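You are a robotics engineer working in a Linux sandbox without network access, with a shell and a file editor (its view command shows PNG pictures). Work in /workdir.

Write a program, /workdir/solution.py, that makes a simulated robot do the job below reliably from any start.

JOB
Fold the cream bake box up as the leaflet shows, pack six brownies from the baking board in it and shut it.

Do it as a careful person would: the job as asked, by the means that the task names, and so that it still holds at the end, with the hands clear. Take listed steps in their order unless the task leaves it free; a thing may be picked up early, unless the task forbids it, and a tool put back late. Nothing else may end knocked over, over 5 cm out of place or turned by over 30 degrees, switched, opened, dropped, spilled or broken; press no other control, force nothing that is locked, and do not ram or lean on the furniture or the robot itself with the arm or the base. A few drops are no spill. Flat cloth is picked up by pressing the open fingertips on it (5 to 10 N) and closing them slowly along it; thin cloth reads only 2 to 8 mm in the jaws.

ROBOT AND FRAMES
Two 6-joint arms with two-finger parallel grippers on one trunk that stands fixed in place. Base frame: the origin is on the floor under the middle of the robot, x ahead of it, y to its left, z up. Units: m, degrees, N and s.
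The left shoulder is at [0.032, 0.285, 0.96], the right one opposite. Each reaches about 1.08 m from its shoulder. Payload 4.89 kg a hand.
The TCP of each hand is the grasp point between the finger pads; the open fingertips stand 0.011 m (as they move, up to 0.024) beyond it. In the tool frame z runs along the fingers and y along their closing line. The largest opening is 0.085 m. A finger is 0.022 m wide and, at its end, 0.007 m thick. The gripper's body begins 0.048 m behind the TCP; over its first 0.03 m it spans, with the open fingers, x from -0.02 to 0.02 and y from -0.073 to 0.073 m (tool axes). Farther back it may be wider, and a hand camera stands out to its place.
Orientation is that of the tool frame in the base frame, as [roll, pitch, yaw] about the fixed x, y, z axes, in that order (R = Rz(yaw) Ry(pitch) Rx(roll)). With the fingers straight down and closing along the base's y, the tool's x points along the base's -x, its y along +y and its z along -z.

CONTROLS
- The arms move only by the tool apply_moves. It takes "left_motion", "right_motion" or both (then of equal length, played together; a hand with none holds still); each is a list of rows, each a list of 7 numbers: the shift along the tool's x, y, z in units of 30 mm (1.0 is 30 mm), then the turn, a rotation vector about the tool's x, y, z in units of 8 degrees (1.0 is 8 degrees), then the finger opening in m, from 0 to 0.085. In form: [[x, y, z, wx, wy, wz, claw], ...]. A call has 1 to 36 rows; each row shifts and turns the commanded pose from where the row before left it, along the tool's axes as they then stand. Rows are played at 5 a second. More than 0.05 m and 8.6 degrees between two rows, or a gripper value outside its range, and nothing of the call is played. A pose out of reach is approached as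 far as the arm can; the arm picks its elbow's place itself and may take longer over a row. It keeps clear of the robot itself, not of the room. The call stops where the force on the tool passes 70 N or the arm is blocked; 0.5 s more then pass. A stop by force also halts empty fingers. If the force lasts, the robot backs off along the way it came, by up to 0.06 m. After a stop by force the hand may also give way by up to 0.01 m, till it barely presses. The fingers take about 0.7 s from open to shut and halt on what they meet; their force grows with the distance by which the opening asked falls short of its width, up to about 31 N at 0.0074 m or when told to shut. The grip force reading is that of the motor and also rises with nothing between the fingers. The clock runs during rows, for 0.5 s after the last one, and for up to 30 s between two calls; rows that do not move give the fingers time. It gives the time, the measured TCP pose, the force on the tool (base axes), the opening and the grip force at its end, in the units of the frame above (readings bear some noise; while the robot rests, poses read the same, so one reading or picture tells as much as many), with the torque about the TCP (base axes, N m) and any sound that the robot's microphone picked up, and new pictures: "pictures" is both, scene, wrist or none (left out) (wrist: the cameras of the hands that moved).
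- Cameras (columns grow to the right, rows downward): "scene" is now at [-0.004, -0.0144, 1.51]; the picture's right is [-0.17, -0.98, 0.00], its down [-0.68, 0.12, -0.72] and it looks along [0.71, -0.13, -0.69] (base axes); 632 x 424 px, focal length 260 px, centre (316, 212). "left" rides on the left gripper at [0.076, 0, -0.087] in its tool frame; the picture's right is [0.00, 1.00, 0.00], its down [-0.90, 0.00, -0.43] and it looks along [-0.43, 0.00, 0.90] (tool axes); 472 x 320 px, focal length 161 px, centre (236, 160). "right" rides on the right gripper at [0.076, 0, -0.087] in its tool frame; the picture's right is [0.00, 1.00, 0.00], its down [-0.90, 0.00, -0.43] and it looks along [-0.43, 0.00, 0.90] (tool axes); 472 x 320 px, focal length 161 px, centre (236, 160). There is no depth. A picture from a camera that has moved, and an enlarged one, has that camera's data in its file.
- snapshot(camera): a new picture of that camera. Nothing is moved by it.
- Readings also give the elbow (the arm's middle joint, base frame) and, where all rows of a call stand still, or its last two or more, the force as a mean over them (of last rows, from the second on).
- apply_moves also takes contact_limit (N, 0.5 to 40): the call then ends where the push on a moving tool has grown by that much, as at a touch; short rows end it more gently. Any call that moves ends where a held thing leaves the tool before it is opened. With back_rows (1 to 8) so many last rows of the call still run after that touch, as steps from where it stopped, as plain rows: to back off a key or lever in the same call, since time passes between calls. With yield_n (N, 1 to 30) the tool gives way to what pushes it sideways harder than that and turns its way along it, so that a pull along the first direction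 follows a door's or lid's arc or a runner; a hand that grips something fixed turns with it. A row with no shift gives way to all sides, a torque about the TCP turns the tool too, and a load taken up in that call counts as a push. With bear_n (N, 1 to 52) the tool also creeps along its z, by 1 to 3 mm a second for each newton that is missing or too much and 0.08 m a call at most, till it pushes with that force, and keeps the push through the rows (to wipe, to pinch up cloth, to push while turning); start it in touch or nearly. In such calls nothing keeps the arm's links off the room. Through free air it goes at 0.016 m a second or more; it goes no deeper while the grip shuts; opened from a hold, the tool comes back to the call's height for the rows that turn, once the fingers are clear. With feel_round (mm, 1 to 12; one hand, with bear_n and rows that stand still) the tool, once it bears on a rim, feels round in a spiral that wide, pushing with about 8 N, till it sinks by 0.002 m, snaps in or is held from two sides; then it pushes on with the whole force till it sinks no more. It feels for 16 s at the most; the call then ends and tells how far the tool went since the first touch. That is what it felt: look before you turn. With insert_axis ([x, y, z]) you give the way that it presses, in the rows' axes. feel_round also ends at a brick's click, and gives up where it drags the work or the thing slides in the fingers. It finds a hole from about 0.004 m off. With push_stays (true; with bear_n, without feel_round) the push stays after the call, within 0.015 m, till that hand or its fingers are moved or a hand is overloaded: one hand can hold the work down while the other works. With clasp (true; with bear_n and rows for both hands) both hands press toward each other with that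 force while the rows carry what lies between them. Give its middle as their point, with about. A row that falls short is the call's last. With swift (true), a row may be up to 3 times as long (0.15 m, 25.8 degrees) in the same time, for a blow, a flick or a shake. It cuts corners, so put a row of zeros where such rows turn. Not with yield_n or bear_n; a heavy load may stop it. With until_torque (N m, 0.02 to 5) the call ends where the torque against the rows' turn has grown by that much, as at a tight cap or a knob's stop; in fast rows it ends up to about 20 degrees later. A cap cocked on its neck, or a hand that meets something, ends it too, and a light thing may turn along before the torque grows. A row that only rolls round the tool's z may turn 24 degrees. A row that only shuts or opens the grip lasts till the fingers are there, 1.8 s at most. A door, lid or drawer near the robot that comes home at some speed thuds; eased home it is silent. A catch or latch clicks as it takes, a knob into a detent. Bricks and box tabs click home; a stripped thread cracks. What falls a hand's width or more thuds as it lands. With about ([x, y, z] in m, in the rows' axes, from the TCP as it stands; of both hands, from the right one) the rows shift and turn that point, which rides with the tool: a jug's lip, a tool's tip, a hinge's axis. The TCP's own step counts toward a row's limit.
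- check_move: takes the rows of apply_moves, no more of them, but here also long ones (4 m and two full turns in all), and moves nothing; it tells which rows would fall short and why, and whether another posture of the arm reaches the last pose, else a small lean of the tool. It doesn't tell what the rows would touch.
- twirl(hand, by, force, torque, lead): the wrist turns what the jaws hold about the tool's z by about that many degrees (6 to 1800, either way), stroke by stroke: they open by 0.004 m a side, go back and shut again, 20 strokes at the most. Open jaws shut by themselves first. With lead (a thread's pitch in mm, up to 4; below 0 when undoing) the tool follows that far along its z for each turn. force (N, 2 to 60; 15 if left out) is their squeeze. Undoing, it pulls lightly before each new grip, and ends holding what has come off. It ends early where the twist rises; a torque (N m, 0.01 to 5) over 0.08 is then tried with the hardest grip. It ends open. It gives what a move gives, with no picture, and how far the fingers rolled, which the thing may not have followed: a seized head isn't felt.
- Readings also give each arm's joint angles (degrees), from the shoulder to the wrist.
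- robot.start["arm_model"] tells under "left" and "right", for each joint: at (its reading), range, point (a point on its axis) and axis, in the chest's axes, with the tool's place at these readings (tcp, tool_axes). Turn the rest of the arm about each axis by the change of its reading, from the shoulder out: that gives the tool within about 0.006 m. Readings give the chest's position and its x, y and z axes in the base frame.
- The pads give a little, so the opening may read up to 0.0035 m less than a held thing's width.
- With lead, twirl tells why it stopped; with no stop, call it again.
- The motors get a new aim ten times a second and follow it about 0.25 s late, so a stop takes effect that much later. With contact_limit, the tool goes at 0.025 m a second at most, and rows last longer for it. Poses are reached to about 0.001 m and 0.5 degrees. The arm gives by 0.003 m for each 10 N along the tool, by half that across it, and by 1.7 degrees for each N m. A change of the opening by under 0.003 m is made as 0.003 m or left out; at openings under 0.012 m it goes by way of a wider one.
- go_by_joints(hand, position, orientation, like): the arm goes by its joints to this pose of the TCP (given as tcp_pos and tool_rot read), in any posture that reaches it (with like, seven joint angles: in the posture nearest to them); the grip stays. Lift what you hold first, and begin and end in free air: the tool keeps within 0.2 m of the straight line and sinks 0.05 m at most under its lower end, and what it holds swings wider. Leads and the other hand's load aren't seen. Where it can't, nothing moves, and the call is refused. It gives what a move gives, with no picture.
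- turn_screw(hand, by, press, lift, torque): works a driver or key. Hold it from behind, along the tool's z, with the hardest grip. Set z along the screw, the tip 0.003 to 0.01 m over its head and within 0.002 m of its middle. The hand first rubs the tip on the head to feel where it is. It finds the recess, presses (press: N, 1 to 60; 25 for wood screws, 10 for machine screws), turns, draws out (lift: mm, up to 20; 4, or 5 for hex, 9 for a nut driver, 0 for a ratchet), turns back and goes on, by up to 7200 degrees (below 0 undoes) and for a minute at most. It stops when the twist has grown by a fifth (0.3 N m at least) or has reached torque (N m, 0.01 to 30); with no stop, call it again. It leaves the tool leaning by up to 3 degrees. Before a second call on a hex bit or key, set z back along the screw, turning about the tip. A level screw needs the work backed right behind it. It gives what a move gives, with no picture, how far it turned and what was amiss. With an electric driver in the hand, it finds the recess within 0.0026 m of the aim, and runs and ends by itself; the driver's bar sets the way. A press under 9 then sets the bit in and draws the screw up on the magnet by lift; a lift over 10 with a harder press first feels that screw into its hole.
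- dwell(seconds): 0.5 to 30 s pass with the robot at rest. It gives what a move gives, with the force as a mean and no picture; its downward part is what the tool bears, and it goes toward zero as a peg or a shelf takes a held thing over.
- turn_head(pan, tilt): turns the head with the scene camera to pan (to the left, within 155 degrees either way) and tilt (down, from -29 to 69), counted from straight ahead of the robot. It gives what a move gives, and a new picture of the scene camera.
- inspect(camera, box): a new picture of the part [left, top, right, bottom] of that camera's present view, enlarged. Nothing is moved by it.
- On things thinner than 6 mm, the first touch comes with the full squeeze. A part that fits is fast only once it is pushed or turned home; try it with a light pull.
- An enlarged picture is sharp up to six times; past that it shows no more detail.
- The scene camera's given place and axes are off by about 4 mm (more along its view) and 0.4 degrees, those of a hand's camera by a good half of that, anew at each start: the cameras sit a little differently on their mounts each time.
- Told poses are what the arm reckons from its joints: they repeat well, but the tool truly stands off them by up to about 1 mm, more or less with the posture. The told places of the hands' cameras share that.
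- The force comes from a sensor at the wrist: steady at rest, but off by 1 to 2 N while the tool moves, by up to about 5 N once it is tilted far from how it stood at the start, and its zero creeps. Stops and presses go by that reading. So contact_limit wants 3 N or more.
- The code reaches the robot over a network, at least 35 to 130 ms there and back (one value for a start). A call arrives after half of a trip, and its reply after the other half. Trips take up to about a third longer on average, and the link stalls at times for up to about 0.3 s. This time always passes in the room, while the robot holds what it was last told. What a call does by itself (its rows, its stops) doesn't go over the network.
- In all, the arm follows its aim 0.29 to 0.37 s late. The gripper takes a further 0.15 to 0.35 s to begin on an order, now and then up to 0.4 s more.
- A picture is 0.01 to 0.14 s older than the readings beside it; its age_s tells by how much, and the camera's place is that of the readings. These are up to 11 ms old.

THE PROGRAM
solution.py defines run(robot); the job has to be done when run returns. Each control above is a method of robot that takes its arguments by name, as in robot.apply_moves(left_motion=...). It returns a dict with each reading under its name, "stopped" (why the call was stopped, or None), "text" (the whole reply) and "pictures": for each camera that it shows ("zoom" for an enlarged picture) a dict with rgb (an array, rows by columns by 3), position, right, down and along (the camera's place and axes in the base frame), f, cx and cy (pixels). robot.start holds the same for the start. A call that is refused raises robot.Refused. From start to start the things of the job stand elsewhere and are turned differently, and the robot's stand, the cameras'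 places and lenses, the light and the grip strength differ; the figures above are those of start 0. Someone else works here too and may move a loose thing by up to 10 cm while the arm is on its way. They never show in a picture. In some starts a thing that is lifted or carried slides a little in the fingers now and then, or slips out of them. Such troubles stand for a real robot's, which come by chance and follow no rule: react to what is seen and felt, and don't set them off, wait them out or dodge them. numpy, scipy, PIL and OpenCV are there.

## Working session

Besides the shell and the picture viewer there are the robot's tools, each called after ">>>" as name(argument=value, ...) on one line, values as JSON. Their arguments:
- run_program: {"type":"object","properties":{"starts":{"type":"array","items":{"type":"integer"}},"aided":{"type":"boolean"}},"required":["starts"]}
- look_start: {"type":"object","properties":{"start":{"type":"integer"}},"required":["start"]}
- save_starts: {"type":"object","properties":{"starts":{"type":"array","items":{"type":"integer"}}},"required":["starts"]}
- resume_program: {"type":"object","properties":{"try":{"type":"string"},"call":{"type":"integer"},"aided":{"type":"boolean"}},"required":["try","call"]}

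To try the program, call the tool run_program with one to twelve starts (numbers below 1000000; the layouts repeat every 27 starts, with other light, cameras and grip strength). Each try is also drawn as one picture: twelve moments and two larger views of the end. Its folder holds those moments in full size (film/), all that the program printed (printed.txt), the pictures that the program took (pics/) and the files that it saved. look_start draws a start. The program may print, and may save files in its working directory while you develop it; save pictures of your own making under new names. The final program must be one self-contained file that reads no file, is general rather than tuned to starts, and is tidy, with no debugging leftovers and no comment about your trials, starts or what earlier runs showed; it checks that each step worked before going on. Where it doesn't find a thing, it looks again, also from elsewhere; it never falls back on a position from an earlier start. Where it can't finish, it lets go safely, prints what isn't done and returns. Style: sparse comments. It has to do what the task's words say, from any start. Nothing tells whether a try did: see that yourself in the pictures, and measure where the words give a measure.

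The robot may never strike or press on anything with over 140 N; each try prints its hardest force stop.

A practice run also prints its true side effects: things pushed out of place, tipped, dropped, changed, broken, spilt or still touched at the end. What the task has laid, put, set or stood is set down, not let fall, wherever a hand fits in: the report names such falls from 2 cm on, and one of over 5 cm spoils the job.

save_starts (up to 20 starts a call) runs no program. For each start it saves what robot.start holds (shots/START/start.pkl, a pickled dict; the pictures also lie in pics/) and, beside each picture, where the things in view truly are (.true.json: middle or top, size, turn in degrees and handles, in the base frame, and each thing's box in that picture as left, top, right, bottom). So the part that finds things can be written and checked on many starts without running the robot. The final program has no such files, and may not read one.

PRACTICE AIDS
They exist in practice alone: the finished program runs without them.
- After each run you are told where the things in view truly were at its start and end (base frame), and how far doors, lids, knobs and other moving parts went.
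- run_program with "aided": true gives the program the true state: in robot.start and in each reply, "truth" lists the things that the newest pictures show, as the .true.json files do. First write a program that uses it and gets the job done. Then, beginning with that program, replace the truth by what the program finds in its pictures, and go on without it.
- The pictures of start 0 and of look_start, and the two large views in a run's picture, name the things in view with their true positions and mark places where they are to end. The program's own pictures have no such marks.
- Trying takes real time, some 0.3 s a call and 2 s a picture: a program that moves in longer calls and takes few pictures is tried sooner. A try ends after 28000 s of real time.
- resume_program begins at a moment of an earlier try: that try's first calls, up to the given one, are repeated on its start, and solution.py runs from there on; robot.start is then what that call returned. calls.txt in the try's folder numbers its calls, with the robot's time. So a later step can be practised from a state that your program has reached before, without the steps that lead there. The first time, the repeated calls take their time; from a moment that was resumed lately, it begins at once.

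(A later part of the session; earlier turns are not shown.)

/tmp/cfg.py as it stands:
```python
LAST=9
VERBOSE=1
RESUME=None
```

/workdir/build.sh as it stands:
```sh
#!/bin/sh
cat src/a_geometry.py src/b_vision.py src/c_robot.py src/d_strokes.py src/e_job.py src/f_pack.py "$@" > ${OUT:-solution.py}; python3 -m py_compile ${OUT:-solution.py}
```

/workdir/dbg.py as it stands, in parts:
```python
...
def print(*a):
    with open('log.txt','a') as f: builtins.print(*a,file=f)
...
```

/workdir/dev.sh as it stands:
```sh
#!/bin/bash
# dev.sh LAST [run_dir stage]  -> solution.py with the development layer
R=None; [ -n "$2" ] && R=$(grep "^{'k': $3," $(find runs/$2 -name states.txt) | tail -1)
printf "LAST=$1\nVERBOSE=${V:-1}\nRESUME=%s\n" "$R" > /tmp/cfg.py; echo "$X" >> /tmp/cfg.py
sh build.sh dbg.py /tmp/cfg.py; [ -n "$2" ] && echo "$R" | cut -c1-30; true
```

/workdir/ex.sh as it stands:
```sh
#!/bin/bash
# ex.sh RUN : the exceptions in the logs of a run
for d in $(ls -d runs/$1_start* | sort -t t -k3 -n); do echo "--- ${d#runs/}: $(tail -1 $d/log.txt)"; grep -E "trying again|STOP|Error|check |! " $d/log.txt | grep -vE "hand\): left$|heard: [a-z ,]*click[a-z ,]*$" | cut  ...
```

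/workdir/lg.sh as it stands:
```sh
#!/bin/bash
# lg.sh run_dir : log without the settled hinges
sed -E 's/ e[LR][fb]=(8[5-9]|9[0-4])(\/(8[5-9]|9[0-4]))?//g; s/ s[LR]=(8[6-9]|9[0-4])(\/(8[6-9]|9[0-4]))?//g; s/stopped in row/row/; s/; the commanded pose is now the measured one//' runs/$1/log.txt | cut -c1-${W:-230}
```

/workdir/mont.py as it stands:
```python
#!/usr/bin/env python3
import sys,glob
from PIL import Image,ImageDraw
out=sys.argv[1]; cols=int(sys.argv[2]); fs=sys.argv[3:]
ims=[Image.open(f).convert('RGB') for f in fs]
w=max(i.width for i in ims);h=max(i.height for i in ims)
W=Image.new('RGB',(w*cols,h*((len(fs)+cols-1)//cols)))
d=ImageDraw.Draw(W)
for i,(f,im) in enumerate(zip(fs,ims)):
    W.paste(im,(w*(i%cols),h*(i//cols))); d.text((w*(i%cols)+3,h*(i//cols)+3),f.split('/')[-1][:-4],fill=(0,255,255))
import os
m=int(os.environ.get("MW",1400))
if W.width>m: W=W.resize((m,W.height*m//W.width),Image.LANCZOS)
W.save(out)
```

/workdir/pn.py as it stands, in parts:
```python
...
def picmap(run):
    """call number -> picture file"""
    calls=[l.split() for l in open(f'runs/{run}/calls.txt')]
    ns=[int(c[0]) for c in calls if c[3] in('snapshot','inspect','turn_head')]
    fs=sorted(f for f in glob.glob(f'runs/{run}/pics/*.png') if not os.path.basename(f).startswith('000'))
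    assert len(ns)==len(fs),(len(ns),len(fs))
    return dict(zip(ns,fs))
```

>>> run_program(starts=[26,39,41,42,27,29,30,31,33,34,36,40], aided=true)

```text
start 26: the program ran to its end; ended at 885 s after 446 calls; force stops 0; side effects: none; picture: runs/048_start26/film.png
truly, at the start (base frame, m): cream bake box middle [0.813, 0.204, 0.741], turned 25.0 degrees; brownie middle [0.911, -0.138, 0.761], turned -94.0 degrees; cream bake box inside top [0.812, 0.206, 0.743], turned 25.0 degrees; brownie middle [0.921, -0.062, 0.761], turned -97.0 degrees; brownie middle [0.838, -0.052, 0.761], turned -97.0 degrees; brownie middle [0.756, -0.041, 0.761], turned -98.0 degrees; brownie middle [0.829, -0.127, 0.761], turned -99.0 degrees; brownie middle [0.746, -0.116, 0.761], turned -102.0 degrees; cream bake box left back ear middle [0.662, 0.263, 0.741], turned to 0.0 degrees (shut 90.0, open 0.0); cream bake box left lid wing middle [0.622, 0.372, 0.741], turned to 0.0 degrees (shut 90.0, open 0.0); cream bake box back wall middle [0.763, 0.31, 0.741], turned to -0.0 degrees (shut 90.0, open 0.0); cream bake box lid middle [0.716, 0.412, 0.741], turned to 0.0 degrees (shut 90.0, open 0.0); cream bake box left side middle [0.711, 0.157, 0.741], turned to 0.0 degrees (shut 90.0, open 0.0); cream bake box lid flap middle [0.67, 0.509, 0.741], turned to 0.0 degrees (shut 90.0, open 0.0); cream bake box right back ear middle [0.865, 0.357, 0.741], turned to 0.0 degrees (shut 90.0, open 0.0); cream bake box right lid wing middle [0.807, 0.458, 0.741], turned to 0.0 degrees (shut 90.0, open 0.0)
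truly, at the end (base frame, m): cream bake box middle [0.741, 0.121, 0.741], turned 92.0 degrees
truly, parts that move: cream bake box left back ear turns from 90 (shut) to 0 (open) degrees: 0 at the start, -51 to 90 on the way, 90 at the end; cream bake box left lid wing turns from 90 (shut) to 0 (open) degrees: 0 at the start, 0 to 93.8 on the way, 88 at the end; cream bake box back wall turns from 90 (shut) to 0 (open) degrees: -0 at the start, -0.3 to 90.5 on the way, 90.5 at the end; cream bake box lid turns from 90 (shut) to 0 (open) degrees: 0 at the start, -0.8 to 91.7 on the way, 91.7 at the end; cream bake box left side turns from 90 (shut) to 0 (open) degrees: 0 at the start, 0 to 152.8 on the way, 89.9 at the end; cream bake box lid flap turns from 90 (shut) to 0 (open) degrees: 0 at the start, 0 to 148.4 on the way, 88.8 at the end; cream bake box right back ear turns from 90 (shut) to 0 (open) degrees: 0 at the start, -52.3 to 89.3 on the way, 89.3 at the end; cream bake box right lid wing turns from 90 (shut) to 0 (open) degrees: 0 at the start, 0 to 94.3 on the way, 87.9 at the end

start 39: the program ran to its end; ended at 880 s after 452 calls; force stops 0; side effects: none; picture: runs/048_start39/film.png
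truly, at the start (base frame, m): cream bake box middle [0.865, 0.316, 0.741], turned 24.0 degrees; brownie middle [0.89, -0.079, 0.761], turned -38.0 degrees; cream bake box inside top [0.864, 0.318, 0.743], turned 24.0 degrees; brownie middle [0.779, -0.092, 0.761], turned -41.0 degrees; brownie middle [0.724, -0.155, 0.761], turned -41.0 degrees; brownie middle [0.836, -0.141, 0.761], turned -43.0 degrees; brownie middle [0.833, -0.029, 0.761], turned -41.0 degrees; brownie middle [0.782, -0.204, 0.761], turned -45.0 degrees; cream bake box left side middle [0.762, 0.271, 0.741], turned to 0.0 degrees (shut 90.0, open 0.0); cream bake box left back ear middle [0.715, 0.378, 0.741], turned to 0.0 degrees (shut 90.0, open 0.0); baking board middle [0.807, -0.117, 0.745], turned -41.0 degrees; cream bake box left front ear middle [0.81, 0.164, 0.741], turned to -0.0 degrees (shut 90.0, open 0.0); cream bake box left lid wing middle [0.677, 0.488, 0.741], turned to 0.0 degrees (shut 90.0, open 0.0); cream bake box back wall middle [0.817, 0.424, 0.741], turned to -0.0 degrees (shut 90.0, open 0.0); cream bake box front wall middle [0.912, 0.209, 0.741], turned to -0.0 degrees (shut 90.0, open 0.0); cream bake box lid middle [0.772, 0.526, 0.741], turned to 0.0 degrees (shut 90.0, open 0.0)
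truly, at the end (base frame, m): cream bake box middle [0.741, 0.138, 0.741], turned 92.0 degrees
truly, parts that move: cream bake box left side turns from 90 (shut) to 0 (open) degrees: 0 at the start, 0 to 150.5 on the way, 89.8 at the end; cream bake box left back ear turns from 90 (shut) to 0 (open) degrees: 0 at the start, -42.2 to 90 on the way, 90 at the end; cream bake box left front ear turns from 90 (shut) to 0 (open) degrees: -0 at the start, -42.3 to 91.5 on the way, 89.6 at the end; cream bake box left lid wing turns from 90 (shut) to 0 (open) degrees: 0 at the start, 0 to 90.3 on the way, 87.9 at the end; cream bake box back wall turns from 90 (shut) to 0 (open) degrees: -0 at the start, -0.3 to 90.5 on the way, 90.5 at the end; cream bake box front wall turns from 90 (shut) to 0 (open) degrees: -0 at the start, -0.2 to 90.5 on the way, 89.5 at the end; cream bake box lid turns from 90 (shut) to 0 (open) degrees: 0 at the start, -0.8 to 91.7 on the way, 91.7 at the end; cream bake box lid flap turns from 90 (shut) to 0 (open) degrees: 0 at the start, 0 to 143.5 on the way, 88.6 at the end

start 41: the program ran to its end; ended at 933 s after 489 calls; force stops 0; side effects: none; picture: runs/048_start41/film.png
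truly, at the start (base frame, m): cream bake box middle [0.835, 0.19, 0.741], turned -34.0 degrees; brownie middle [0.553, 0.002, 0.761], turned 171.0 degrees; cream bake box inside top [0.836, 0.191, 0.743], turned -34.0 degrees; brownie middle [0.617, -0.169, 0.761], turned 176.0 degrees; brownie middle [0.623, -0.086, 0.761], turned 176.0 degrees; brownie middle [0.547, -0.081, 0.761], turned 174.0 degrees; brownie middle [0.629, -0.003, 0.761], turned 176.0 degrees; brownie middle [0.541, -0.163, 0.761], turned 179.0 degrees; cream bake box left front ear middle [0.677, 0.154, 0.741], turned to -0.0 degrees (shut 90.0, open 0.0); cream bake box left side middle [0.742, 0.252, 0.741], turned to 0.0 degrees (shut 90.0, open 0.0); cream bake box inner wall middle [0.739, 0.045, 0.741], turned to 0.0 degrees (shut 90.0, open 0.0); cream bake box wall top middle [0.754, 0.068, 0.741], turned to -0.0 degrees (shut 90.0, open 0.0); cream bake box front wall middle [0.77, 0.092, 0.741], turned to -0.0 degrees (shut 90.0, open 0.0); baking board middle [0.585, -0.083, 0.745], turned 176.0 degrees; cream bake box left back ear middle [0.806, 0.349, 0.741], turned to 0.0 degrees (shut 90.0, open 0.0)
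truly, at the end (base frame, m): cream bake box middle [0.672, 0.19, 0.741], turned 45.0 degrees; brownie middle [0.731, 0.178, 0.754], turned 135.0 degrees; cream bake box inside top [0.671, 0.191, 0.743], turned 45.0 degrees; brownie middle [0.682, 0.133, 0.754], turned 135.0 degrees; brownie middle [0.7, 0.209, 0.754], turned 134.0 degrees; brownie middle [0.645, 0.17, 0.754], turned 135.0 degrees; brownie middle [0.661, 0.248, 0.754], turned 134.0 degrees; brownie middle [0.611, 0.203, 0.754], turned 135.0 degrees; cream bake box right back ear middle [0.651, 0.294, 0.767], turned to 90.0 degrees (shut 90.0, open 0.0); cream bake box back wall middle [0.608, 0.255, 0.767], turned to 90.5 degrees (shut 90.0, open 0.0); cream bake box left back ear middle [0.569, 0.212, 0.767], turned to 90.0 degrees (shut 90.0, open 0.0)
truly, parts that move: cream bake box left front ear turns from 90 (shut) to 0 (open) degrees: -0 at the start, -49.9 to 90 on the way, 89.6 at the end; cream bake box left side turns from 90 (shut) to 0 (open) degrees: 0 at the start, 0 to 152.5 on the way, 90.1 at the end; cream bake box inner wall turns from 90 (shut) to 0 (open) degrees: 0 at the start, 0 to 110.4 on the way, 91 at the end; cream bake box wall top turns from 90 (shut) to 0 (open) degrees: -0 at the start, -0 to 94.9 on the way, 88.2 at the end; cream bake box front wall turns from 90 (shut) to 0 (open) degrees: -0 at the start, -0.2 to 90.5 on the way, 89.4 at the end; cream bake box left back ear turns from 90 (shut) to 0 (open) degrees: 0 at the start, -49.8 to 90 on the way, 90 at the end; cream bake box lid turns from 90 (shut) to 0 (open) degrees: 0 at the start, -0.8 to 91.7 on the way, 91.7 at the end; cream bake box back wall turns from 90 (shut) to 0 (open) degrees: -0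 at the start, -0.1 to 90.5 on the way, 90.5 at the end

start 42: the program ran to its end; ended at 844 s after 436 calls; force stops 0; side effects: none; picture: runs/048_start42/film.png
truly, at the start (base frame, m): cream bake box middle [0.799, 0.138, 0.741], turned 4.0 degrees; brownie middle [0.85, -0.237, 0.761], turned 106.0 degrees; cream bake box inside top [0.799, 0.14, 0.743], turned 4.0 degrees; brownie middle [0.93, -0.219, 0.761], turned 101.0 degrees; brownie middle [1.028, -0.274, 0.761], turned 103.0 degrees; brownie middle [0.948, -0.293, 0.761], turned 103.0 degrees; brownie middle [0.867, -0.312, 0.761], turned 103.0 degrees; brownie middle [1.011, -0.2, 0.761], turned 98.0 degrees; cream bake box left side middle [0.687, 0.13, 0.741], turned to 0.0 degrees (shut 90.0, open 0.0); cream bake box left back ear middle [0.679, 0.246, 0.741], turned to 0.0 degrees (shut 90.0, open 0.0); cream bake box left front ear middle [0.696, 0.013, 0.741], turned to -0.0 degrees (shut 90.0, open 0.0); cream bake box left lid wing middle [0.68, 0.363, 0.741], turned to 0.0 degrees (shut 90.0, open 0.0); cream bake box back wall middle [0.79, 0.255, 0.741], turned to -0.0 degrees (shut 90.0, open 0.0); cream bake box front wall middle [0.808, 0.021, 0.741], turned to -0.0 degrees (shut 90.0, open 0.0); cream bake box lid middle [0.782, 0.367, 0.741], turned to 0.0 degrees (shut 90.0, open 0.0); cream bake box wall top middle [0.81, -0.007, 0.741], turned to -0.0 degrees (shut 90.0, open 0.0)
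truly, at the end (base frame, m): cream bake box middle [0.742, 0.039, 0.741], turned 90.0 degrees
truly, parts that move: cream bake box left side turns from 90 (shut) to 0 (open) degrees: 0 at the start, 0 to 151.2 on the way, 89.8 at the end; cream bake box left back ear turns from 90 (shut) to 0 (open) degrees: 0 at the start, -44.9 to 90 on the way, 90 at the end; cream bake box left front ear turns from 90 (shut) to 0 (open) degrees: -0 at the start, -45 to 90 on the way, 89.6 at the end; cream bake box left lid wing turns from 90 (shut) to 0 (open) degrees: 0 at the start, 0 to 90.2 on the way, 87.9 at the end; cream bake box back wall turns from 90 (shut) to 0 (open) degrees: -0 at the start, -0.1 to 90.5 on the way, 90.5 at the end; cream bake box front wall turns from 90 (shut) to 0 (open) degrees: -0 at the start, -0.1 to 90.5 on the way, 89.5 at the end; cream bake box lid turns from 90 (shut) to 0 (open) degrees: 0 at the start, -0.8 to 91.7 on the way, 91.7 at the end; cream bake box wall top turns from 90 (shut) to 0 (open) degrees: -0 at the start, -0 to 93 on the way, 93 at the end

start 27: the program ran to its end; ended at 937 s after 499 calls; force stops 0; side effects: none; picture: runs/048_start27/film.png
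truly, at the start (base frame, m): cream bake box middle [0.768, 0.037, 0.741], turned 31.0 degrees; brownie middle [0.967, -0.33, 0.761], turned -132.0 degrees; cream bake box inside top [0.767, 0.038, 0.743], turned 31.0 degrees; brownie middle [0.855, -0.33, 0.761], turned -134.0 degrees; brownie middle [0.845, -0.218, 0.761], turned -132.0 degrees; brownie middle [0.794, -0.274, 0.761], turned -137.0 degrees; brownie middle [0.906, -0.274, 0.761], turned -132.0 degrees; brownie middle [0.916, -0.386, 0.761], turned -129.0 degrees; cream bake box left back ear middle [0.612, 0.08, 0.741], turned to 0.0 degrees (shut 90.0, open 0.0); cream bake box left side middle [0.672, -0.021, 0.741], turned to 0.0 degrees (shut 90.0, open 0.0); cream bake box left lid wing middle [0.562, 0.184, 0.741], turned to 0.0 degrees (shut 90.0, open 0.0); cream bake box back wall middle [0.708, 0.138, 0.741], turned to -0.0 degrees (shut 90.0, open 0.0); cream bake box lid middle [0.651, 0.234, 0.741], turned to -0.0 degrees (shut 90.0, open 0.0); cream bake box left front ear middle [0.732, -0.122, 0.741], turned to -0.0 degrees (shut 90.0, open 0.0); cream bake box lid flap middle [0.596, 0.326, 0.741], turned to 0.0 degrees (shut 90.0, open 0.0); cream bake box right back ear middle [0.805, 0.194, 0.741], turned to 0.0 degrees (shut 90.0, open 0.0)
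truly, at the end (base frame, m): cream bake box middle [0.742, 0.04, 0.741], turned 92.0 degrees
truly, parts that move: cream bake box left back ear turns from 90 (shut) to 0 (open) degrees: 0 at the start, -50.8 to 90 on the way, 90 at the end; cream bake box left side turns from 90 (shut) to 0 (open) degrees: 0 at the start, 0 to 152.8 on the way, 89.9 at the end; cream bake box left lid wing turns from 90 (shut) to 0 (open) degrees: 0 at the start, 0 to 91.9 on the way, 88 at the end; cream bake box back wall turns from 90 (shut) to 0 (open) degrees: -0 at the start, -0.3 to 90.5 on the way, 90.5 at the end; cream bake box lid turns from 90 (shut) to 0 (open) degrees: -0 at the start, -0.7 to 91.7 on the way, 91.7 at the end; cream bake box left front ear turns from 90 (shut) to 0 (open) degrees: -0 at the start, -50.9 to 91.2 on the way, 89.6 at the end; cream bake box lid flap turns from 90 (shut) to 0 (open) degrees: 0 at the start, 0 to 151.1 on the way, 90.3 at the end; cream bake box right back ear turns from 90 (shut) to 0 (open) degrees: 0 at the start, -59.8 to 89.4 on the way, 89.4 at the end

start 29: the program ran to its end; ended at 891 s after 446 calls; force stops 0; side effects: none; picture: runs/048_start29/film.png
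truly, at the start (base frame, m): cream bake box middle [0.767, 0.048, 0.741], turned -14.0 degrees; brownie middle [0.909, -0.24, 0.761], turned 155.0 degrees; cream bake box inside top [0.768, 0.05, 0.743], turned -14.0 degrees; brownie middle [0.874, -0.315, 0.761], turned 155.0 degrees; brownie middle [0.77, -0.359, 0.761], turned 158.0 degrees; brownie middle [0.839, -0.39, 0.761], turned 155.0 degrees; brownie middle [0.805, -0.283, 0.761], turned 153.0 degrees; brownie middle [0.839, -0.208, 0.761], turned 151.0 degrees; cream bake box left side middle [0.659, 0.075, 0.741], turned to 0.0 degrees (shut 90.0, open 0.0); cream bake box left back ear middle [0.687, 0.189, 0.741], turned to 0.0 degrees (shut 90.0, open 0.0); baking board middle [0.839, -0.299, 0.745], turned 155.0 degrees; cream bake box left front ear middle [0.63, -0.039, 0.741], turned to -0.0 degrees (shut 90.0, open 0.0); cream bake box back wall middle [0.796, 0.162, 0.741], turned to -0.0 degrees (shut 90.0, open 0.0); cream bake box front wall middle [0.739, -0.065, 0.741], turned to -0.0 degrees (shut 90.0, open 0.0); cream bake box wall top middle [0.732, -0.093, 0.741], turned to -0.0 degrees (shut 90.0, open 0.0); cream bake box left lid wing middle [0.725, 0.299, 0.741], turned to 0.0 degrees (shut 90.0, open 0.0)
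truly, at the end (base frame, m): 
truly, parts that move: cream bake box left side turns from 90 (shut) to 0 (open) degrees: 0 at the start, 0 to 150.2 on the way, 89.9 at the end; cream bake box left back ear turns from 90 (shut) to 0 (open) degrees: 0 at the start, -41.4 to 90 on the way, 90 at the end; cream bake box left front ear turns from 90 (shut) to 0 (open) degrees: -0 at the start, -41.5 to 90 on the way, 89.6 at the end; cream bake box back wall turns from 90 (shut) to 0 (open) degrees: -0 at the start, -0.1 to 90.5 on the way, 90.5 at the end; cream bake box front wall turns from 90 (shut) to 0 (open) degrees: -0 at the start, -0.2 to 90.5 on the way, 89.5 at the end; cream bake box wall top turns from 90 (shut) to 0 (open) degrees: -0 at the start, -0 to 94.3 on the way, 94.3 at the end; cream bake box left lid wing turns from 90 (shut) to 0 (open) degrees: 0 at the start, 0 to 93.3 on the way, 88 at the end; cream bake box lid turns from 90 (shut) to 0 (open) degrees: 0 at the start, -0.9 to 91.7 on the way, 91.7 at the end

start 30: the program ran to its end; ended at 1041 s after 517 calls; force stops 5, the hardest at 73 N; side effects: none; picture: runs/048_start30/film.png
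truly, at the start (base frame, m): cream bake box middle [0.786, 0.222, 0.741], turned 18.0 degrees; brownie middle [0.729, -0.252, 0.761], turned -165.0 degrees; cream bake box inside top [0.785, 0.224, 0.743], turned 18.0 degrees; brownie middle [0.77, -0.074, 0.761], turned -168.0 degrees; brownie middle [0.803, -0.237, 0.761], turned -168.0 degrees; brownie middle [0.712, -0.171, 0.761], turned -170.0 degrees; brownie middle [0.695, -0.09, 0.761], turned -173.0 degrees; brownie middle [0.786, -0.155, 0.761], turned -168.0 degrees; cream bake box left back ear middle [0.643, 0.298, 0.741], turned to 0.0 degrees (shut 90.0, open 0.0); cream bake box back wall middle [0.749, 0.334, 0.741], turned to -0.0 degrees (shut 90.0, open 0.0); cream bake box left side middle [0.679, 0.187, 0.741], turned to 0.0 degrees (shut 90.0, open 0.0); cream bake box left lid wing middle [0.616, 0.411, 0.741], turned to 0.0 degrees (shut 90.0, open 0.0); cream bake box lid middle [0.714, 0.44, 0.741], turned to 0.0 degrees (shut 90.0, open 0.0); cream bake box right back ear middle [0.856, 0.368, 0.741], turned to 0.0 degrees (shut 90.0, open 0.0); cream bake box right side middle [0.892, 0.257, 0.741], turned to 0.0 degrees (shut 90.0, open 0.0); cream bake box left front ear middle [0.716, 0.076, 0.741], turned to -0.0 degrees (shut 90.0, open 0.0)
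truly, at the end (base frame, m): cream bake box middle [0.748, 0.098, 0.742], turned 96.0 degrees
truly, parts that move: cream bake box left back ear turns from 90 (shut) to 0 (open) degrees: 0 at the start, -54.9 to 90 on the way, 90 at the end; cream bake box back wall turns from 90 (shut) to 0 (open) degrees: -0 at the start, -0.1 to 90.5 on the way, 90.5 at the end; cream bake box left side turns from 90 (shut) to 0 (open) degrees: 0 at the start, 0 to 153.9 on the way, 89.8 at the end; cream bake box left lid wing turns from 90 (shut) to 0 (open) degrees: 0 at the start, 0 to 91 on the way, 87.8 at the end; cream bake box lid turns from 90 (shut) to 0 (open) degrees: 0 at the start, -0.8 to 76 on the way, 75.6 at the end; cream bake box right back ear turns from 90 (shut) to 0 (open) degrees: 0 at the start, -56.2 to 89.4 on the way, 89.4 at the end; cream bake box right side turns from 90 (shut) to 0 (open) degrees: 0 at the start, 0 to 154.2 on the way, 89.9 at the end; cream bake box left front ear turns from 90 (shut) to 0 (open) degrees: -0 at the start, -55 to 90 on the way, 89.6 at the end

start 31: the program ran to its end; ended at 845 s after 435 calls; force stops 0; side effects: none; picture: runs/048_start31/film.png
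truly, at the start (base frame, m): cream bake box middle [0.842, 0.088, 0.741], turned 6.0 degrees; brownie middle [0.815, -0.22, 0.761], turned 26.0 degrees; cream bake box inside top [0.842, 0.089, 0.743], turned 6.0 degrees; brownie middle [0.92, -0.261, 0.761], turned 24.0 degrees; brownie middle [0.851, -0.295, 0.761], turned 26.0 degrees; brownie middle [0.883, -0.187, 0.761], turned 29.0 degrees; brownie middle [0.888, -0.369, 0.761], turned 26.0 degrees; brownie middle [0.956, -0.336, 0.761], turned 21.0 degrees; cream bake box left back ear middle [0.718, 0.191, 0.741], turned to 0.0 degrees (shut 90.0, open 0.0); cream bake box left side middle [0.731, 0.075, 0.741], turned to 0.0 degrees (shut 90.0, open 0.0); cream bake box left lid wing middle [0.715, 0.307, 0.741], turned to 0.0 degrees (shut 90.0, open 0.0); cream bake box left front ear middle [0.744, -0.042, 0.741], turned to -0.0 degrees (shut 90.0, open 0.0); cream bake box back wall middle [0.829, 0.204, 0.741], turned to -0.0 degrees (shut 90.0, open 0.0); cream bake box lid middle [0.817, 0.315, 0.741], turned to 0.0 degrees (shut 90.0, open 0.0); baking board middle [0.885, -0.278, 0.745], turned 26.0 degrees
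truly, at the end (base frame, m): cream bake box middle [0.792, 0.038, 0.741], turned 94.0 degrees
truly, parts that move: cream bake box left back ear turns from 90 (shut) to 0 (open) degrees: 0 at the start, -41.9 to 90 on the way, 90 at the end; cream bake box left side turns from 90 (shut) to 0 (open) degrees: 0 at the start, 0 to 150.4 on the way, 89.8 at the end; cream bake box left lid wing turns from 90 (shut) to 0 (open) degrees: 0 at the start, 0 to 89.4 on the way, 87.9 at the end; cream bake box left front ear turns from 90 (shut) to 0 (open) degrees: -0 at the start, -41.9 to 90 on the way, 89.6 at the end; cream bake box back wall turns from 90 (shut) to 0 (open) degrees: -0 at the start, -0 to 90.5 on the way, 90.5 at the end; cream bake box lid turns from 90 (shut) to 0 (open) degrees: 0 at the start, -0.8 to 91.7 on the way, 91.7 at the end; cream bake box lid flap turns from 90 (shut) to 0 (open) degrees: 0 at the start, 0 to 150.3 on the way, 90 at the end; cream bake box right lid wing turns from 90 (shut) to 0 (open) degrees: 0 at the start, 0 to 94.1 on the way, 88 at the end

start 33: the program ran to its end; ended at 927 s after 464 calls; force stops 0; side effects: none; picture: runs/048_start33/film.png
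truly, at the start (base frame, m): cream bake box middle [0.867, 0.177, 0.741], turned 14.0 degrees; brownie middle [0.878, -0.222, 0.761], turned -71.0 degrees; cream bake box inside top [0.867, 0.179, 0.743], turned 14.0 degrees; brownie middle [0.857, -0.149, 0.761], turned -74.0 degrees; brownie middle [0.718, -0.267, 0.761], turned -79.0 degrees; brownie middle [0.777, -0.171, 0.761], turned -74.0 degrees; brownie middle [0.798, -0.245, 0.761], turned -76.0 degrees; brownie middle [0.697, -0.194, 0.761], turned -74.0 degrees; cream bake box left side middle [0.758, 0.151, 0.741], turned to 0.0 degrees (shut 90.0, open 0.0); cream bake box left back ear middle [0.731, 0.264, 0.741], turned to 0.0 degrees (shut 90.0, open 0.0); baking board middle [0.788, -0.208, 0.745], turned -74.0 degrees; cream bake box left front ear middle [0.786, 0.037, 0.741], turned to -0.0 degrees (shut 90.0, open 0.0); cream bake box left lid wing middle [0.713, 0.379, 0.741], turned to 0.0 degrees (shut 90.0, open 0.0); cream bake box back wall middle [0.839, 0.291, 0.741], turned to -0.0 degrees (shut 90.0, open 0.0); cream bake box front wall middle [0.895, 0.063, 0.741], turned to -0.0 degrees (shut 90.0, open 0.0); cream bake box wall top middle [0.902, 0.035, 0.741], turned to -0.0 degrees (shut 90.0, open 0.0)
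truly, at the end (base frame, m): cream bake box middle [0.743, 0.041, 0.741], turned 92.0 degrees
truly, parts that move: cream bake box left side turns from 90 (shut) to 0 (open) degrees: 0 at the start, 0 to 151.9 on the way, 89.9 at the end; cream bake box left back ear turns from 90 (shut) to 0 (open) degrees: 0 at the start, -47.6 to 89.9 on the way, 89.9 at the end; cream bake box left front ear turns from 90 (shut) to 0 (open) degrees: -0 at the start, -47.7 to 91.9 on the way, 89.6 at the end; cream bake box left lid wing turns from 90 (shut) to 0 (open) degrees: 0 at the start, 0 to 92.6 on the way, 88 at the end; cream bake box back wall turns from 90 (shut) to 0 (open) degrees: -0 at the start, -0.2 to 90.4 on the way, 90.4 at the end; cream bake box front wall turns from 90 (shut) to 0 (open) degrees: -0 at the start, -0.1 to 90.6 on the way, 89.5 at the end; cream bake box wall top turns from 90 (shut) to 0 (open) degrees: -0 at the start, -0 to 94.4 on the way, 94.3 at the end; cream bake box lid flap turns from 90 (shut) to 0 (open) degrees: 0 at the start, 0 to 149 on the way, 90 at the end

start 34: the program ran to its end; ended at 870 s after 438 calls; force stops 0; side effects: none; picture: runs/048_start34/film.png
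truly, at the start (base frame, m): cream bake box middle [0.791, 0.055, 0.741], turned -22.0 degrees; brownie middle [0.782, -0.205, 0.761], turned 100.0 degrees; cream bake box inside top [0.792, 0.056, 0.743], turned -22.0 degrees; brownie middle [0.874, -0.271, 0.761], turned 97.0 degrees; brownie middle [0.956, -0.261, 0.761], turned 97.0 degrees; brownie middle [0.947, -0.186, 0.761], turned 92.0 degrees; brownie middle [0.791, -0.28, 0.761], turned 97.0 degrees; brownie middle [0.865, -0.195, 0.761], turned 95.0 degrees; cream bake box left side middle [0.687, 0.097, 0.741], turned to 0.0 degrees (shut 90.0, open 0.0); cream bake box left front ear middle [0.643, -0.012, 0.741], turned to -0.0 degrees (shut 90.0, open 0.0); cream bake box left back ear middle [0.732, 0.205, 0.741], turned to 0.0 degrees (shut 90.0, open 0.0); cream bake box front wall middle [0.747, -0.054, 0.741], turned to -0.0 degrees (shut 90.0, open 0.0); cream bake box wall top middle [0.736, -0.081, 0.741], turned to -0.0 degrees (shut 90.0, open 0.0); cream bake box back wall middle [0.835, 0.163, 0.741], turned to -0.0 degrees (shut 90.0, open 0.0); cream bake box inner wall middle [0.725, -0.107, 0.741], turned to 0.0 degrees (shut 90.0, open 0.0); cream bake box left lid wing middle [0.785, 0.309, 0.741], turned to 0.0 degrees (shut 90.0, open 0.0)
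truly, at the end (base frame, m): 
truly, parts that move: cream bake box left side turns from 90 (shut) to 0 (open) degrees: 0 at the start, 0 to 152.6 on the way, 89.9 at the end; cream bake box left front ear turns from 90 (shut) to 0 (open) degrees: -0 at the start, -50.4 to 90 on the way, 89.6 at the end; cream bake box left back ear turns from 90 (shut) to 0 (open) degrees: 0 at the start, -50.4 to 90 on the way, 90 at the end; cream bake box front wall turns from 90 (shut) to 0 (open) degrees: -0 at the start, -0.1 to 90.5 on the way, 89.4 at the end; cream bake box wall top turns from 90 (shut) to 0 (open) degrees: -0 at the start, -0 to 97.6 on the way, 89.8 at the end; cream bake box back wall turns from 90 (shut) to 0 (open) degrees: -0 at the start, -0.1 to 90.5 on the way, 90.5 at the end; cream bake box inner wall turns from 90 (shut) to 0 (open) degrees: 0 at the start, 0 to 102.1 on the way, 89.4 at the end; cream bake box left lid wing turns from 90 (shut) to 0 (open) degrees: 0 at the start, 0 to 89.9 on the way, 88 at the end

start 36: the program ran to its end; ended at 890 s after 436 calls; force stops 0; side effects: none; picture: runs/048_start36/film.png
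truly, at the start (base frame, m): cream bake box middle [0.809, 0.053, 0.741], turned -20.0 degrees; brownie middle [0.8, -0.408, 0.761], turned 115.0 degrees; cream bake box inside top [0.809, 0.055, 0.743], turned -20.0 degrees; brownie middle [0.951, -0.338, 0.761], turned 115.0 degrees; brownie middle [0.876, -0.373, 0.761], turned 115.0 degrees; brownie middle [0.768, -0.339, 0.761], turned 118.0 degrees; brownie middle [0.919, -0.269, 0.761], turned 110.0 degrees; brownie middle [0.844, -0.304, 0.761], turned 113.0 degrees; cream bake box left side middle [0.703, 0.091, 0.741], turned to 0.0 degrees (shut 90.0, open 0.0); cream bake box left front ear middle [0.664, -0.02, 0.741], turned to -0.0 degrees (shut 90.0, open 0.0); cream bake box left back ear middle [0.743, 0.201, 0.741], turned to 0.0 degrees (shut 90.0, open 0.0); cream bake box front wall middle [0.769, -0.057, 0.741], turned to -0.0 degrees (shut 90.0, open 0.0); cream bake box wall top middle [0.76, -0.085, 0.741], turned to -0.0 degrees (shut 90.0, open 0.0); cream bake box inner wall middle [0.75, -0.111, 0.741], turned to 0.0 degrees (shut 90.0, open 0.0); cream bake box back wall middle [0.848, 0.163, 0.741], turned to -0.0 degrees (shut 90.0, open 0.0); cream bake box left lid wing middle [0.791, 0.306, 0.741], turned to 0.0 degrees (shut 90.0, open 0.0)
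truly, at the end (base frame, m): 
truly, parts that move: cream bake box left side turns from 90 (shut) to 0 (open) degrees: 0 at the start, 0 to 151.2 on the way, 89.6 at the end; cream bake box left front ear turns from 90 (shut) to 0 (open) degrees: -0 at the start, -45 to 90 on the way, 89.6 at the end; cream bake box left back ear turns from 90 (shut) to 0 (open) degrees: 0 at the start, -45 to 90 on the way, 90 at the end; cream bake box front wall turns from 90 (shut) to 0 (open) degrees: -0 at the start, -0.1 to 90.5 on the way, 89.5 at the end; cream bake box wall top turns from 90 (shut) to 0 (open) degrees: -0 at the start, -0 to 94.3 on the way, 93.8 at the end; cream bake box inner wall turns from 90 (shut) to 0 (open) degrees: 0 at the start, 0 to 110.8 on the way, 85.4 at the end; cream bake box back wall turns from 90 (shut) to 0 (open) degrees: -0 at the start, -0.1 to 90.5 on the way, 90.5 at the end; cream bake box left lid wing turns from 90 (shut) to 0 (open) degrees: 0 at the start, 0 to 93.2 on the way, 87.9 at the end

start 40: the program ran to its end; ended at 843 s after 437 calls; force stops 0; side effects: none; picture: runs/048_start40/film.png
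truly, at the start (base frame, m): cream bake box middle [0.785, 0.199, 0.741], turned -15.0 degrees; brownie middle [0.836, -0.15, 0.761], turned -48.0 degrees; cream bake box inside top [0.786, 0.2, 0.743], turned -15.0 degrees; brownie middle [0.723, -0.153, 0.761], turned -46.0 degrees; brownie middle [0.895, -0.092, 0.761], turned -43.0 degrees; brownie middle [0.776, -0.208, 0.761], turned -50.0 degrees; brownie middle [0.783, -0.095, 0.761], turned -46.0 degrees; brownie middle [0.842, -0.037, 0.761], turned -46.0 degrees; cream bake box left side middle [0.677, 0.228, 0.741], turned to 0.0 degrees (shut 90.0, open 0.0); cream bake box left front ear middle [0.647, 0.114, 0.741], turned to -0.0 degrees (shut 90.0, open 0.0); cream bake box left back ear middle [0.707, 0.341, 0.741], turned to 0.0 degrees (shut 90.0, open 0.0); cream bake box front wall middle [0.755, 0.085, 0.741], turned to -0.0 degrees (shut 90.0, open 0.0); cream bake box back wall middle [0.816, 0.312, 0.741], turned to -0.0 degrees (shut 90.0, open 0.0); cream bake box wall top middle [0.748, 0.058, 0.741], turned to -0.0 degrees (shut 90.0, open 0.0); cream bake box inner wall middle [0.74, 0.03, 0.741], turned to 0.0 degrees (shut 90.0, open 0.0); cream bake box right side middle [0.894, 0.17, 0.741], turned to 0.0 degrees (shut 90.0, open 0.0)
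truly, at the end (base frame, m): 
truly, parts that move: cream bake box left side turns from 90 (shut) to 0 (open) degrees: 0 at the start, 0 to 150.3 on the way, 89.8 at the end; cream bake box left front ear turns from 90 (shut) to 0 (open) degrees: -0 at the start, -41.5 to 90.8 on the way, 89.6 at the end; cream bake box left back ear turns from 90 (shut) to 0 (open) degrees: 0 at the start, -41.5 to 90 on the way, 90 at the end; cream bake box front wall turns from 90 (shut) to 0 (open) degrees: -0 at the start, -0.1 to 90.5 on the way, 89.4 at the end; cream bake box back wall turns from 90 (shut) to 0 (open) degrees: -0 at the start, -0 to 90.5 on the way, 90.5 at the end; cream bake box wall top turns from 90 (shut) to 0 (open) degrees: -0 at the start, -0 to 97.5 on the way, 91.1 at the end; cream bake box inner wall turns from 90 (shut) to 0 (open) degrees: 0 at the start, 0 to 102.2 on the way, 88.1 at the end; cream bake box right side turns from 90 (shut) to 0 (open) degrees: 0 at the start, 0 to 154.9 on the way, 89.7 at the end
```

```bash
cd /workdir; N=7 bash ex.sh 048; W=190 bash lg.sh 048_start30 | sed -n '/== 7 /,$p' | grep -v 'here\|hover_o' | head -60
```

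```text
--- 048_start26: == end #446 t=884 real=1419
--- 048_start27: == end #499 t=936 real=1444
--- 048_start29: == end #446 t=891 real=1368
--- 048_start30: == end #517 t=1041 real=1615
   #425 ! stopped in row 9 (right hand): the force on the tool passed its limit at 72 N (the readings are from after the stop)
shutting the lid: stopped in row 9 (right hand): the force on the tool passed its limit at 72 N (the readings are from after the stop); the commanded 
   #445 ! stopped in row 9 (right hand): the force on the tool passed its limit at 70 N (the readings are from after the stop)
shutting the lid: stopped in row 9 (right hand): the force on the tool passed its limit at 70 N (the readings are from after the stop); the commanded 
   #465 ! stopped in row 9 (right hand): the force on the tool passed its limit at 73 N (the readings are from after the stop)
shutting the lid: stopped in row 9 (right hand): the force on the tool passed its limit at 73 N (the readings are from after the stop); the commanded 
   #485 ! stopped in row 9 (right hand): the force on the tool passed its limit at 71 N (the readings are from after the stop)
--- 048_start31: == end #435 t=845 real=1314
--- 048_start33: == end #464 t=926 real=1404
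--- 048_start34: == end #438 t=870 real=1392
--- 048_start36: == end #436 t=890 real=1359
--- 048_start39: == end #452 t=880 real=1402
   #397 ! stopped in row 7 (right hand): the force on the tool changed by as much as was asked; the commanded pose now lies on the row's line, as far 
--- 048_start40: == end #437 t=842 real=1310
--- 048_start41: == end #489 t=933 real=1418
   #372 ! stopped in row 7 (left hand): the force on the tool changed by as much as was asked; the commanded pose now lies on the row's line, as far a
--- 048_start42: == end #436 t=844 real=1299
== 7 pack #253 t=515 real=813
   #254 ! row 2 (left hand): left
  #268 t=545 look  sup=0.95 back=21 lid=-0 flap=94 wL=43 wR=41/41
  #273 t=547 out=6 in  true 
  #286 straighten d=(1.0,0.4,0) sup=0.92 err=(2.7,0.5,z0,0)
  #292 t=577 out=5 in (33,-48)0 true (32,-46)
  #305 straighten d=(-0.1,0.4,0) sup=0.95 err=(2.8,0.5,z0,0)
  #311 t=605 out=4 in (33,-48)0 (-32,-47)0 true (-33,-45)
  #324 straighten d=(-0.2,-0.4,0) sup=0.63 err=(2.5,0.3,z0,-1)
  #330 t=636 out=3 in (33,-48)0 (-32,-47)0 (33,2)0 true (-33,-45) (32,5)
  #343 straighten d=(-0.5,0.1,0) sup=0.61 err=(2.4,-0.3,z0,0)
  #349 t=666 out=2 in (33,-48)0 (-32,-47)0 (33,2)0 (-32,2)0 true (-33,-45) (-32,5)
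  #362 straighten d=(3.8,-0.1,0) sup=0.49 err=(6.4,0.2,z0,-0)
  #368 t=694 out=1 in (33,-48)0 (-32,-47)0 (33,2)0 (-32,2)0 (33,52)0 true (-33,-45) (32,55)
  #381 straighten d=(4.0,-0.2,-0) sup=0.47 err=(6.9,1.0,z0,-1)
  #387 t=724 out=0 in (33,-48)0 (-32,-47)0 (33,2)0 (-32,2)0 (33,52)0 (-33,52)0 true (-33,-45) (-34,55)
== 8 shut #387 t=724 real=1091
   #396 force {'l': [-2, 1, 19]}
  #403 t=762 look e=(-0.4,-0.4,-0.1) sup=0.90 inner=90/85 back=37 lid=0 flap=93 wL=43 wR=42
   #404 ! row 2 (left hand): left
  #415 t=798 look  sup=0.91 back=92 lid=59 flap=94 wL=78 wR=91
   #425 ! row 9 (right hand): the force on the tool passed its limit at 72 N (the readings are from after the stop)
   #425 force {'r': [-3, -1, 7]}
shutting the lid: row 9 (right hand): the force on the tool passed its limit at 72 N (the readings are from after the stop); trying again
  #435 t=843 look e=(-0.6,1.5,-0.7) sup=0.91 top=90/95 inner=90/84 back=95 lid=70/76 flap=110/94 wL=95/88 wR=86
   #445 ! row 9 (right hand): the force on the tool passed its limit at 70 N (the readings are from after the stop)
   #445 force {'r': [-2, -1, 7]}
shutting the lid: row 9 (right hand): the force on the tool passed its limit at 70 N (the readings are from after the stop); trying again
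  #455 t=891 look e=(0.4,1.7,0.0) sup=0.87 top=90/95 inner=90/84 back=95 lid=70/76 flap=111/94 wL=86/88 wR=95/88
   #465 ! row 9 (right hand): the force on the tool passed its limit at 73 N (the readings are from after the stop)
   #465 force {'r': [-3, -1, 7]}
shutting the lid: row 9 (right hand): the force on the tool passed its limit at 73 N (the readings are from after the stop); trying again
  #475 t=937 look e=(0.9,1.3,0.4) sup=0.91 top=90/95 inner=90/84 back=96 lid=70/76 flap=111/94 wL=78/88 wR=95/88
   #485 ! row 9 (right hand): the force on the tool passed its limit at 71 N (the readings are from after the stop)
   #485 force {'r': [-3, -2, 7]}
shutting the lid: row 9 (right hand): the force on the tool passed its limit at 71 N (the readings are from after the stop); trying again
  #495 t=984 look e=(0.9,1.6,-0.1) sup=0.92 top=90/95 inner=90/84 back=96 lid=70/76 flap=112/94 wL=77/88 wR=95/88
   #505 ! row 9 (right hand): the force on the tool passed its limit at 73 N (the readings are from after the stop)
   #505 force {'r': [-3, -1, 7]}
shutting the lid: row 9 (right hand): the force on the tool passed its limit at 73 N (the readings are from after the stop); trying again
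  #515 t=1033 look e=(0.3,1.8,0.3) sup=0.94 top=90/95 inner=90/84 back=96 lid=70/76 flap=112/94 wL=82/88 wR=95/88
STOP shut Trouble('shutting the lid did not work')
== end #517 t=1041 real=1615
```

```bash
cd /workdir; cat pn.py; sed -n '415,436p' runs/048_start30/calls.txt | tr '\n' ';'; python3 - <<'EOF'
import sys; sys.path.insert(0,'/workdir')
from pn import *
m=picmap('048_start30'); print([(k,v) for k,v in m.items() if 400<k<460])
EOF
W=190 bash lg.sh 048_start30 | sed -n '/== 3 /,/== 5 /p' | grep -v here; grep -h -A1 'back=9[0-9] lid=[56]' runs/048_start*/log.txt | grep -o 'back=.*\|home.*' | paste - - | cut -c1-150
```

```text
import glob,re,os
def picmap(run):
    """call number -> picture file"""
    calls=[l.split() for l in open(f'runs/{run}/calls.txt')]
    ns=[int(c[0]) for c in calls if c[3] in('snapshot','inspect','turn_head')]
    fs=sorted(f for f in glob.glob(f'runs/{run}/pics/*.png') if not os.path.basename(f).startswith('000'))
    assert len(ns)==len(fs),(len(ns),len(fs))
    return dict(zip(ns,fs))
415 797.9 s inspect;416 802.3 s check_move;417 806.8 s apply_moves;418 806.9 s inspect;419 809.2 s apply_moves;420 809.3 s check_move;421 813.0 s apply_moves;422 814.6 s apply_moves;423 816.5 s apply_moves;424 819.0 s apply_moves;425 821.2 s apply_moves;426 822.9 s apply_moves;427 824.6 s apply_moves;428 827.7 s apply_moves;429 831.8 s apply_moves;430 832.9 s apply_moves;431 833.0 s check_move;432 838.7 s apply_moves;433 838.8 s snapshot;434 843.3 s apply_moves;435 843.4 s inspect;436 850.0 s check_move;[(403, 'runs/048_start30/pics/443_zoom.png'), (411, 'runs/048_start30/pics/451_zoom.png'), (415, 'runs/048_start30/pics/455_zoom.png'), (418, 'runs/048_start30/pics/459_zoom.png'), (433, 'runs/048_start30/pics/474_right.png'), (435, 'runs/048_start30/pics/476_zoom.png'),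 (438, 'runs/048_start30/pics/480_zoom.png'), (453, 'runs/048_start30/pics/495_right.png'), (455, 'runs/048_start30/pics/497_zoom.png'), (458, 'runs/048_start30/pics/501_zoom.png')]
== 3 fold_front #136 t=251 real=381
  #142 t=266 look e=(-0.4,1.4,0.0) sup=0.94 front=35/36
  #149 t=290 look e=(0.4,1.5,0.2) sup=0.90 front=32/36 top=59
   #153 force {'r': [-9, -1, 4]}
   #156 ! row 2 (left hand): left
  #163 t=333 look e=(0.4,0.8,0.3) sup=0.91 front=90/90 top=59/78 inner=103/101
== 4 seat_front #163 t=333 real=521
  #176 t=357 look  sup=0.99 front=89 top=59 inner=103
   #181 ! heard: click, click
  #183 t=372 look  sup=0.98
== 5 fold_lid_flaps #183 t=372 real=576
back=92 lid=59 flap=92 sL=91 wL=82 eLf=88 eLb=87 sR=90 wR=91 eRf=89 eRb=87	back=91 lid=59 flap=97 sL=90 wL=91 eLf=90 eLb=88 sR=90 wR=95 eRf=90 eRb=87
back=92 lid=60 flap=93 sL=90 wL=91 eLf=90 eLb=91 sR=90 wR=95 eRf=88 eRb=87	back=92 lid=59 flap=94 sL=90 wL=78 eLf=90 eLb=86 sR=90 wR=91 eRf=89 eRb=87
back=92 lid=60 flap=93 sL=90 wL=91 eLf=89 eLb=87 sR=87 wR=95 eRf=89 eRb=89	back=91 lid=59 flap=93 sL=90 wL=91 eLf=90 eLb=87 sR=89 wR=95 eRf=88 eRb=86
back=92 lid=59 flap=89 sL=90 wL=88 eLf=89 eLb=87 sR=88 wR=95 eRf=89 eRb=90	back=92 lid=60 flap=94 sL=90 wL=91 eLf=91 eLb=91 sR=87 wR=95 eRf=88 eRb=89
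back=92 lid=59 flap=90 sL=90 wL=80 eLf=89 eLb=86 sR=90 wR=95 eRf=90 eRb=86	back=92 lid=60 flap=92 sL=90 wL=81 eLf=89 eLb=87 sR=90 wR=95 eRf=89 eRb=87
back=91 lid=59 flap=97 sL=90 wL=91 eLf=90 eLb=91 sR=90 wR=95 eRf=90 eRb=86	
```

```bash
cd /workdir; P=runs/048_start30/pics; MW=1500 python3 mont.py /tmp/m.png 2 $P/455_zoom.png $P/474_right.png $P/476_zoom.png $P/495_right.png
```

```text
(no output)
```

View /tmp/m.png

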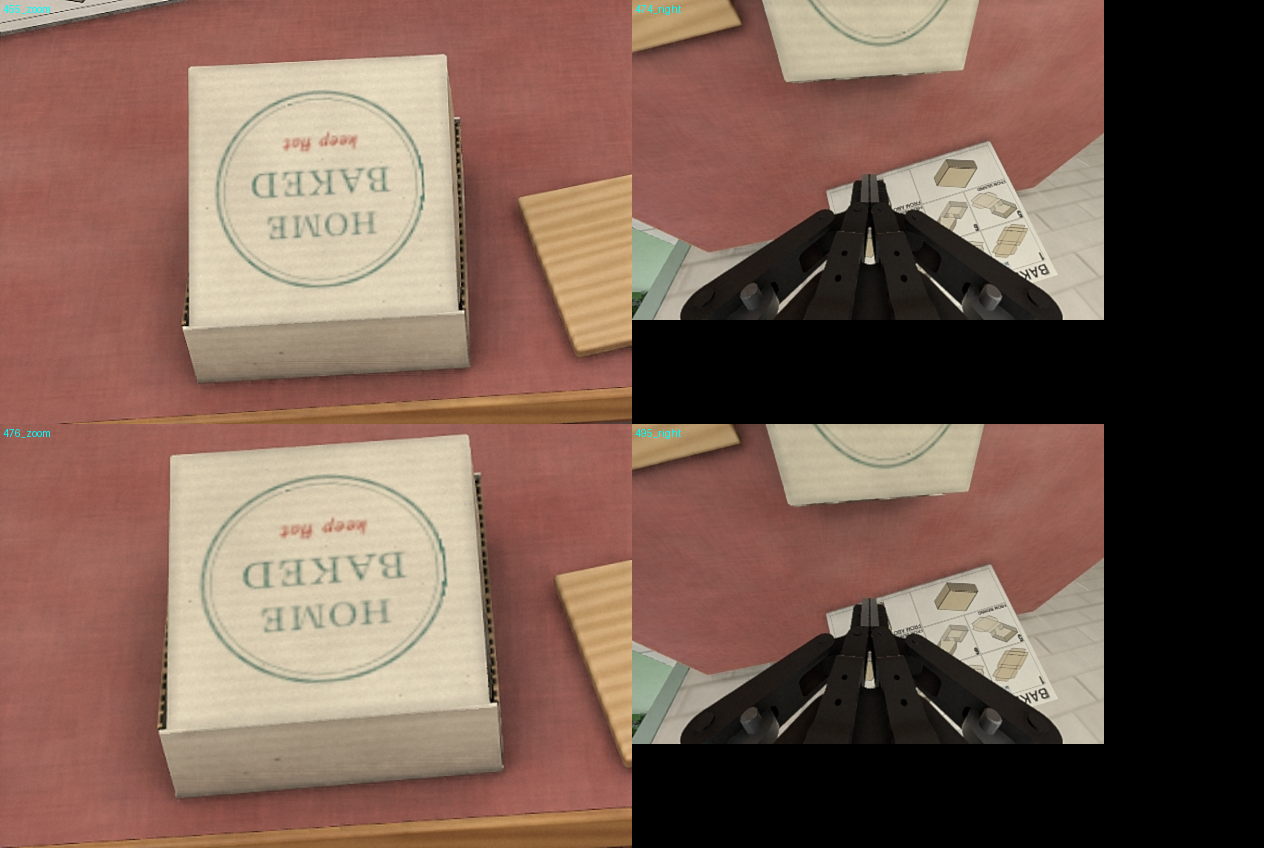

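```bash
cd /workdir
sed -i "s/print(f'    peek#{s.n}',' '.join(f\"{short(h)}={v:.0f}\" for h,v in T.items() if h in (\*TRACE,'x','y'))/print(f'    peek#{s.n}',' '.join(f\"{short(h)}={v:.1f}\" for h,v in T.items() if h in (*TRACE,'x','y','yaw'))/" dbg.py
X="TRACE=['back','lid','flap']; TRACE_ROWS=2; TRACE_Z=1.0; TRACE_AT=-40; TRACE_IN=('press_lid',); TRACE_CAMS=['scene','left','right']; TRIES=1" bash dev.sh 9 048_start30 8; grep -c "'yaw'))" solution.py
```

```text
{'k': 8, 'n': 387, 'box': {'x'
1
```

>>> resume_program(try="048_start30", call=387, aided=true)

```text
start 30: the program ran to its end; ended at 883 s after 170 calls; force stops 0; side effects: none; picture: runs/049_start30/film.png
truly, at the start (base frame, m): cream bake box middle [0.786, 0.222, 0.741], turned 18.0 degrees; brownie middle [0.729, -0.252, 0.761], turned -165.0 degrees; cream bake box inside top [0.785, 0.224, 0.743], turned 18.0 degrees; brownie middle [0.77, -0.074, 0.761], turned -168.0 degrees; brownie middle [0.803, -0.237, 0.761], turned -168.0 degrees; brownie middle [0.712, -0.171, 0.761], turned -170.0 degrees; brownie middle [0.695, -0.09, 0.761], turned -173.0 degrees; brownie middle [0.786, -0.155, 0.761], turned -168.0 degrees; cream bake box left back ear middle [0.643, 0.298, 0.741], turned to 0.0 degrees (shut 90.0, open 0.0); cream bake box back wall middle [0.749, 0.334, 0.741], turned to -0.0 degrees (shut 90.0, open 0.0); cream bake box left side middle [0.679, 0.187, 0.741], turned to 0.0 degrees (shut 90.0, open 0.0); cream bake box left lid wing middle [0.616, 0.411, 0.741], turned to 0.0 degrees (shut 90.0, open 0.0); cream bake box lid middle [0.714, 0.44, 0.741], turned to 0.0 degrees (shut 90.0, open 0.0); cream bake box right back ear middle [0.856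, 0.368, 0.741], turned to 0.0 degrees (shut 90.0, open 0.0); cream bake box right side middle [0.892, 0.257, 0.741], turned to 0.0 degrees (shut 90.0, open 0.0); cream bake box left front ear middle [0.716, 0.076, 0.741], turned to -0.0 degrees (shut 90.0, open 0.0)
truly, at the end (base frame, m): 
truly, parts that move: cream bake box left back ear turns from 90 (shut) to 0 (open) degrees: 0 at the start, -54.9 to 90 on the way, 90 at the end; cream bake box back wall turns from 90 (shut) to 0 (open) degrees: -0 at the start, -0.1 to 90.5 on the way, 90.5 at the end; cream bake box left side turns from 90 (shut) to 0 (open) degrees: 0 at the start, 0 to 153.9 on the way, 89.8 at the end; cream bake box left lid wing turns from 90 (shut) to 0 (open) degrees: 0 at the start, 0 to 91 on the way, 87.9 at the end; cream bake box lid turns from 90 (shut) to 0 (open) degrees: 0 at the start, -0.8 to 91.7 on the way, 91.7 at the end; cream bake box right back ear turns from 90 (shut) to 0 (open) degrees: 0 at the start, -56.2 to 89.3 on the way, 89.3 at the end; cream bake box right side turns from 90 (shut) to 0 (open) degrees: 0 at the start, 0 to 154.2 on the way, 89.9 at the end; cream bake box left front ear turns from 90 (shut) to 0 (open) degrees: -0 at the start, -55 to 90 on the way, 89.6 at the end
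```

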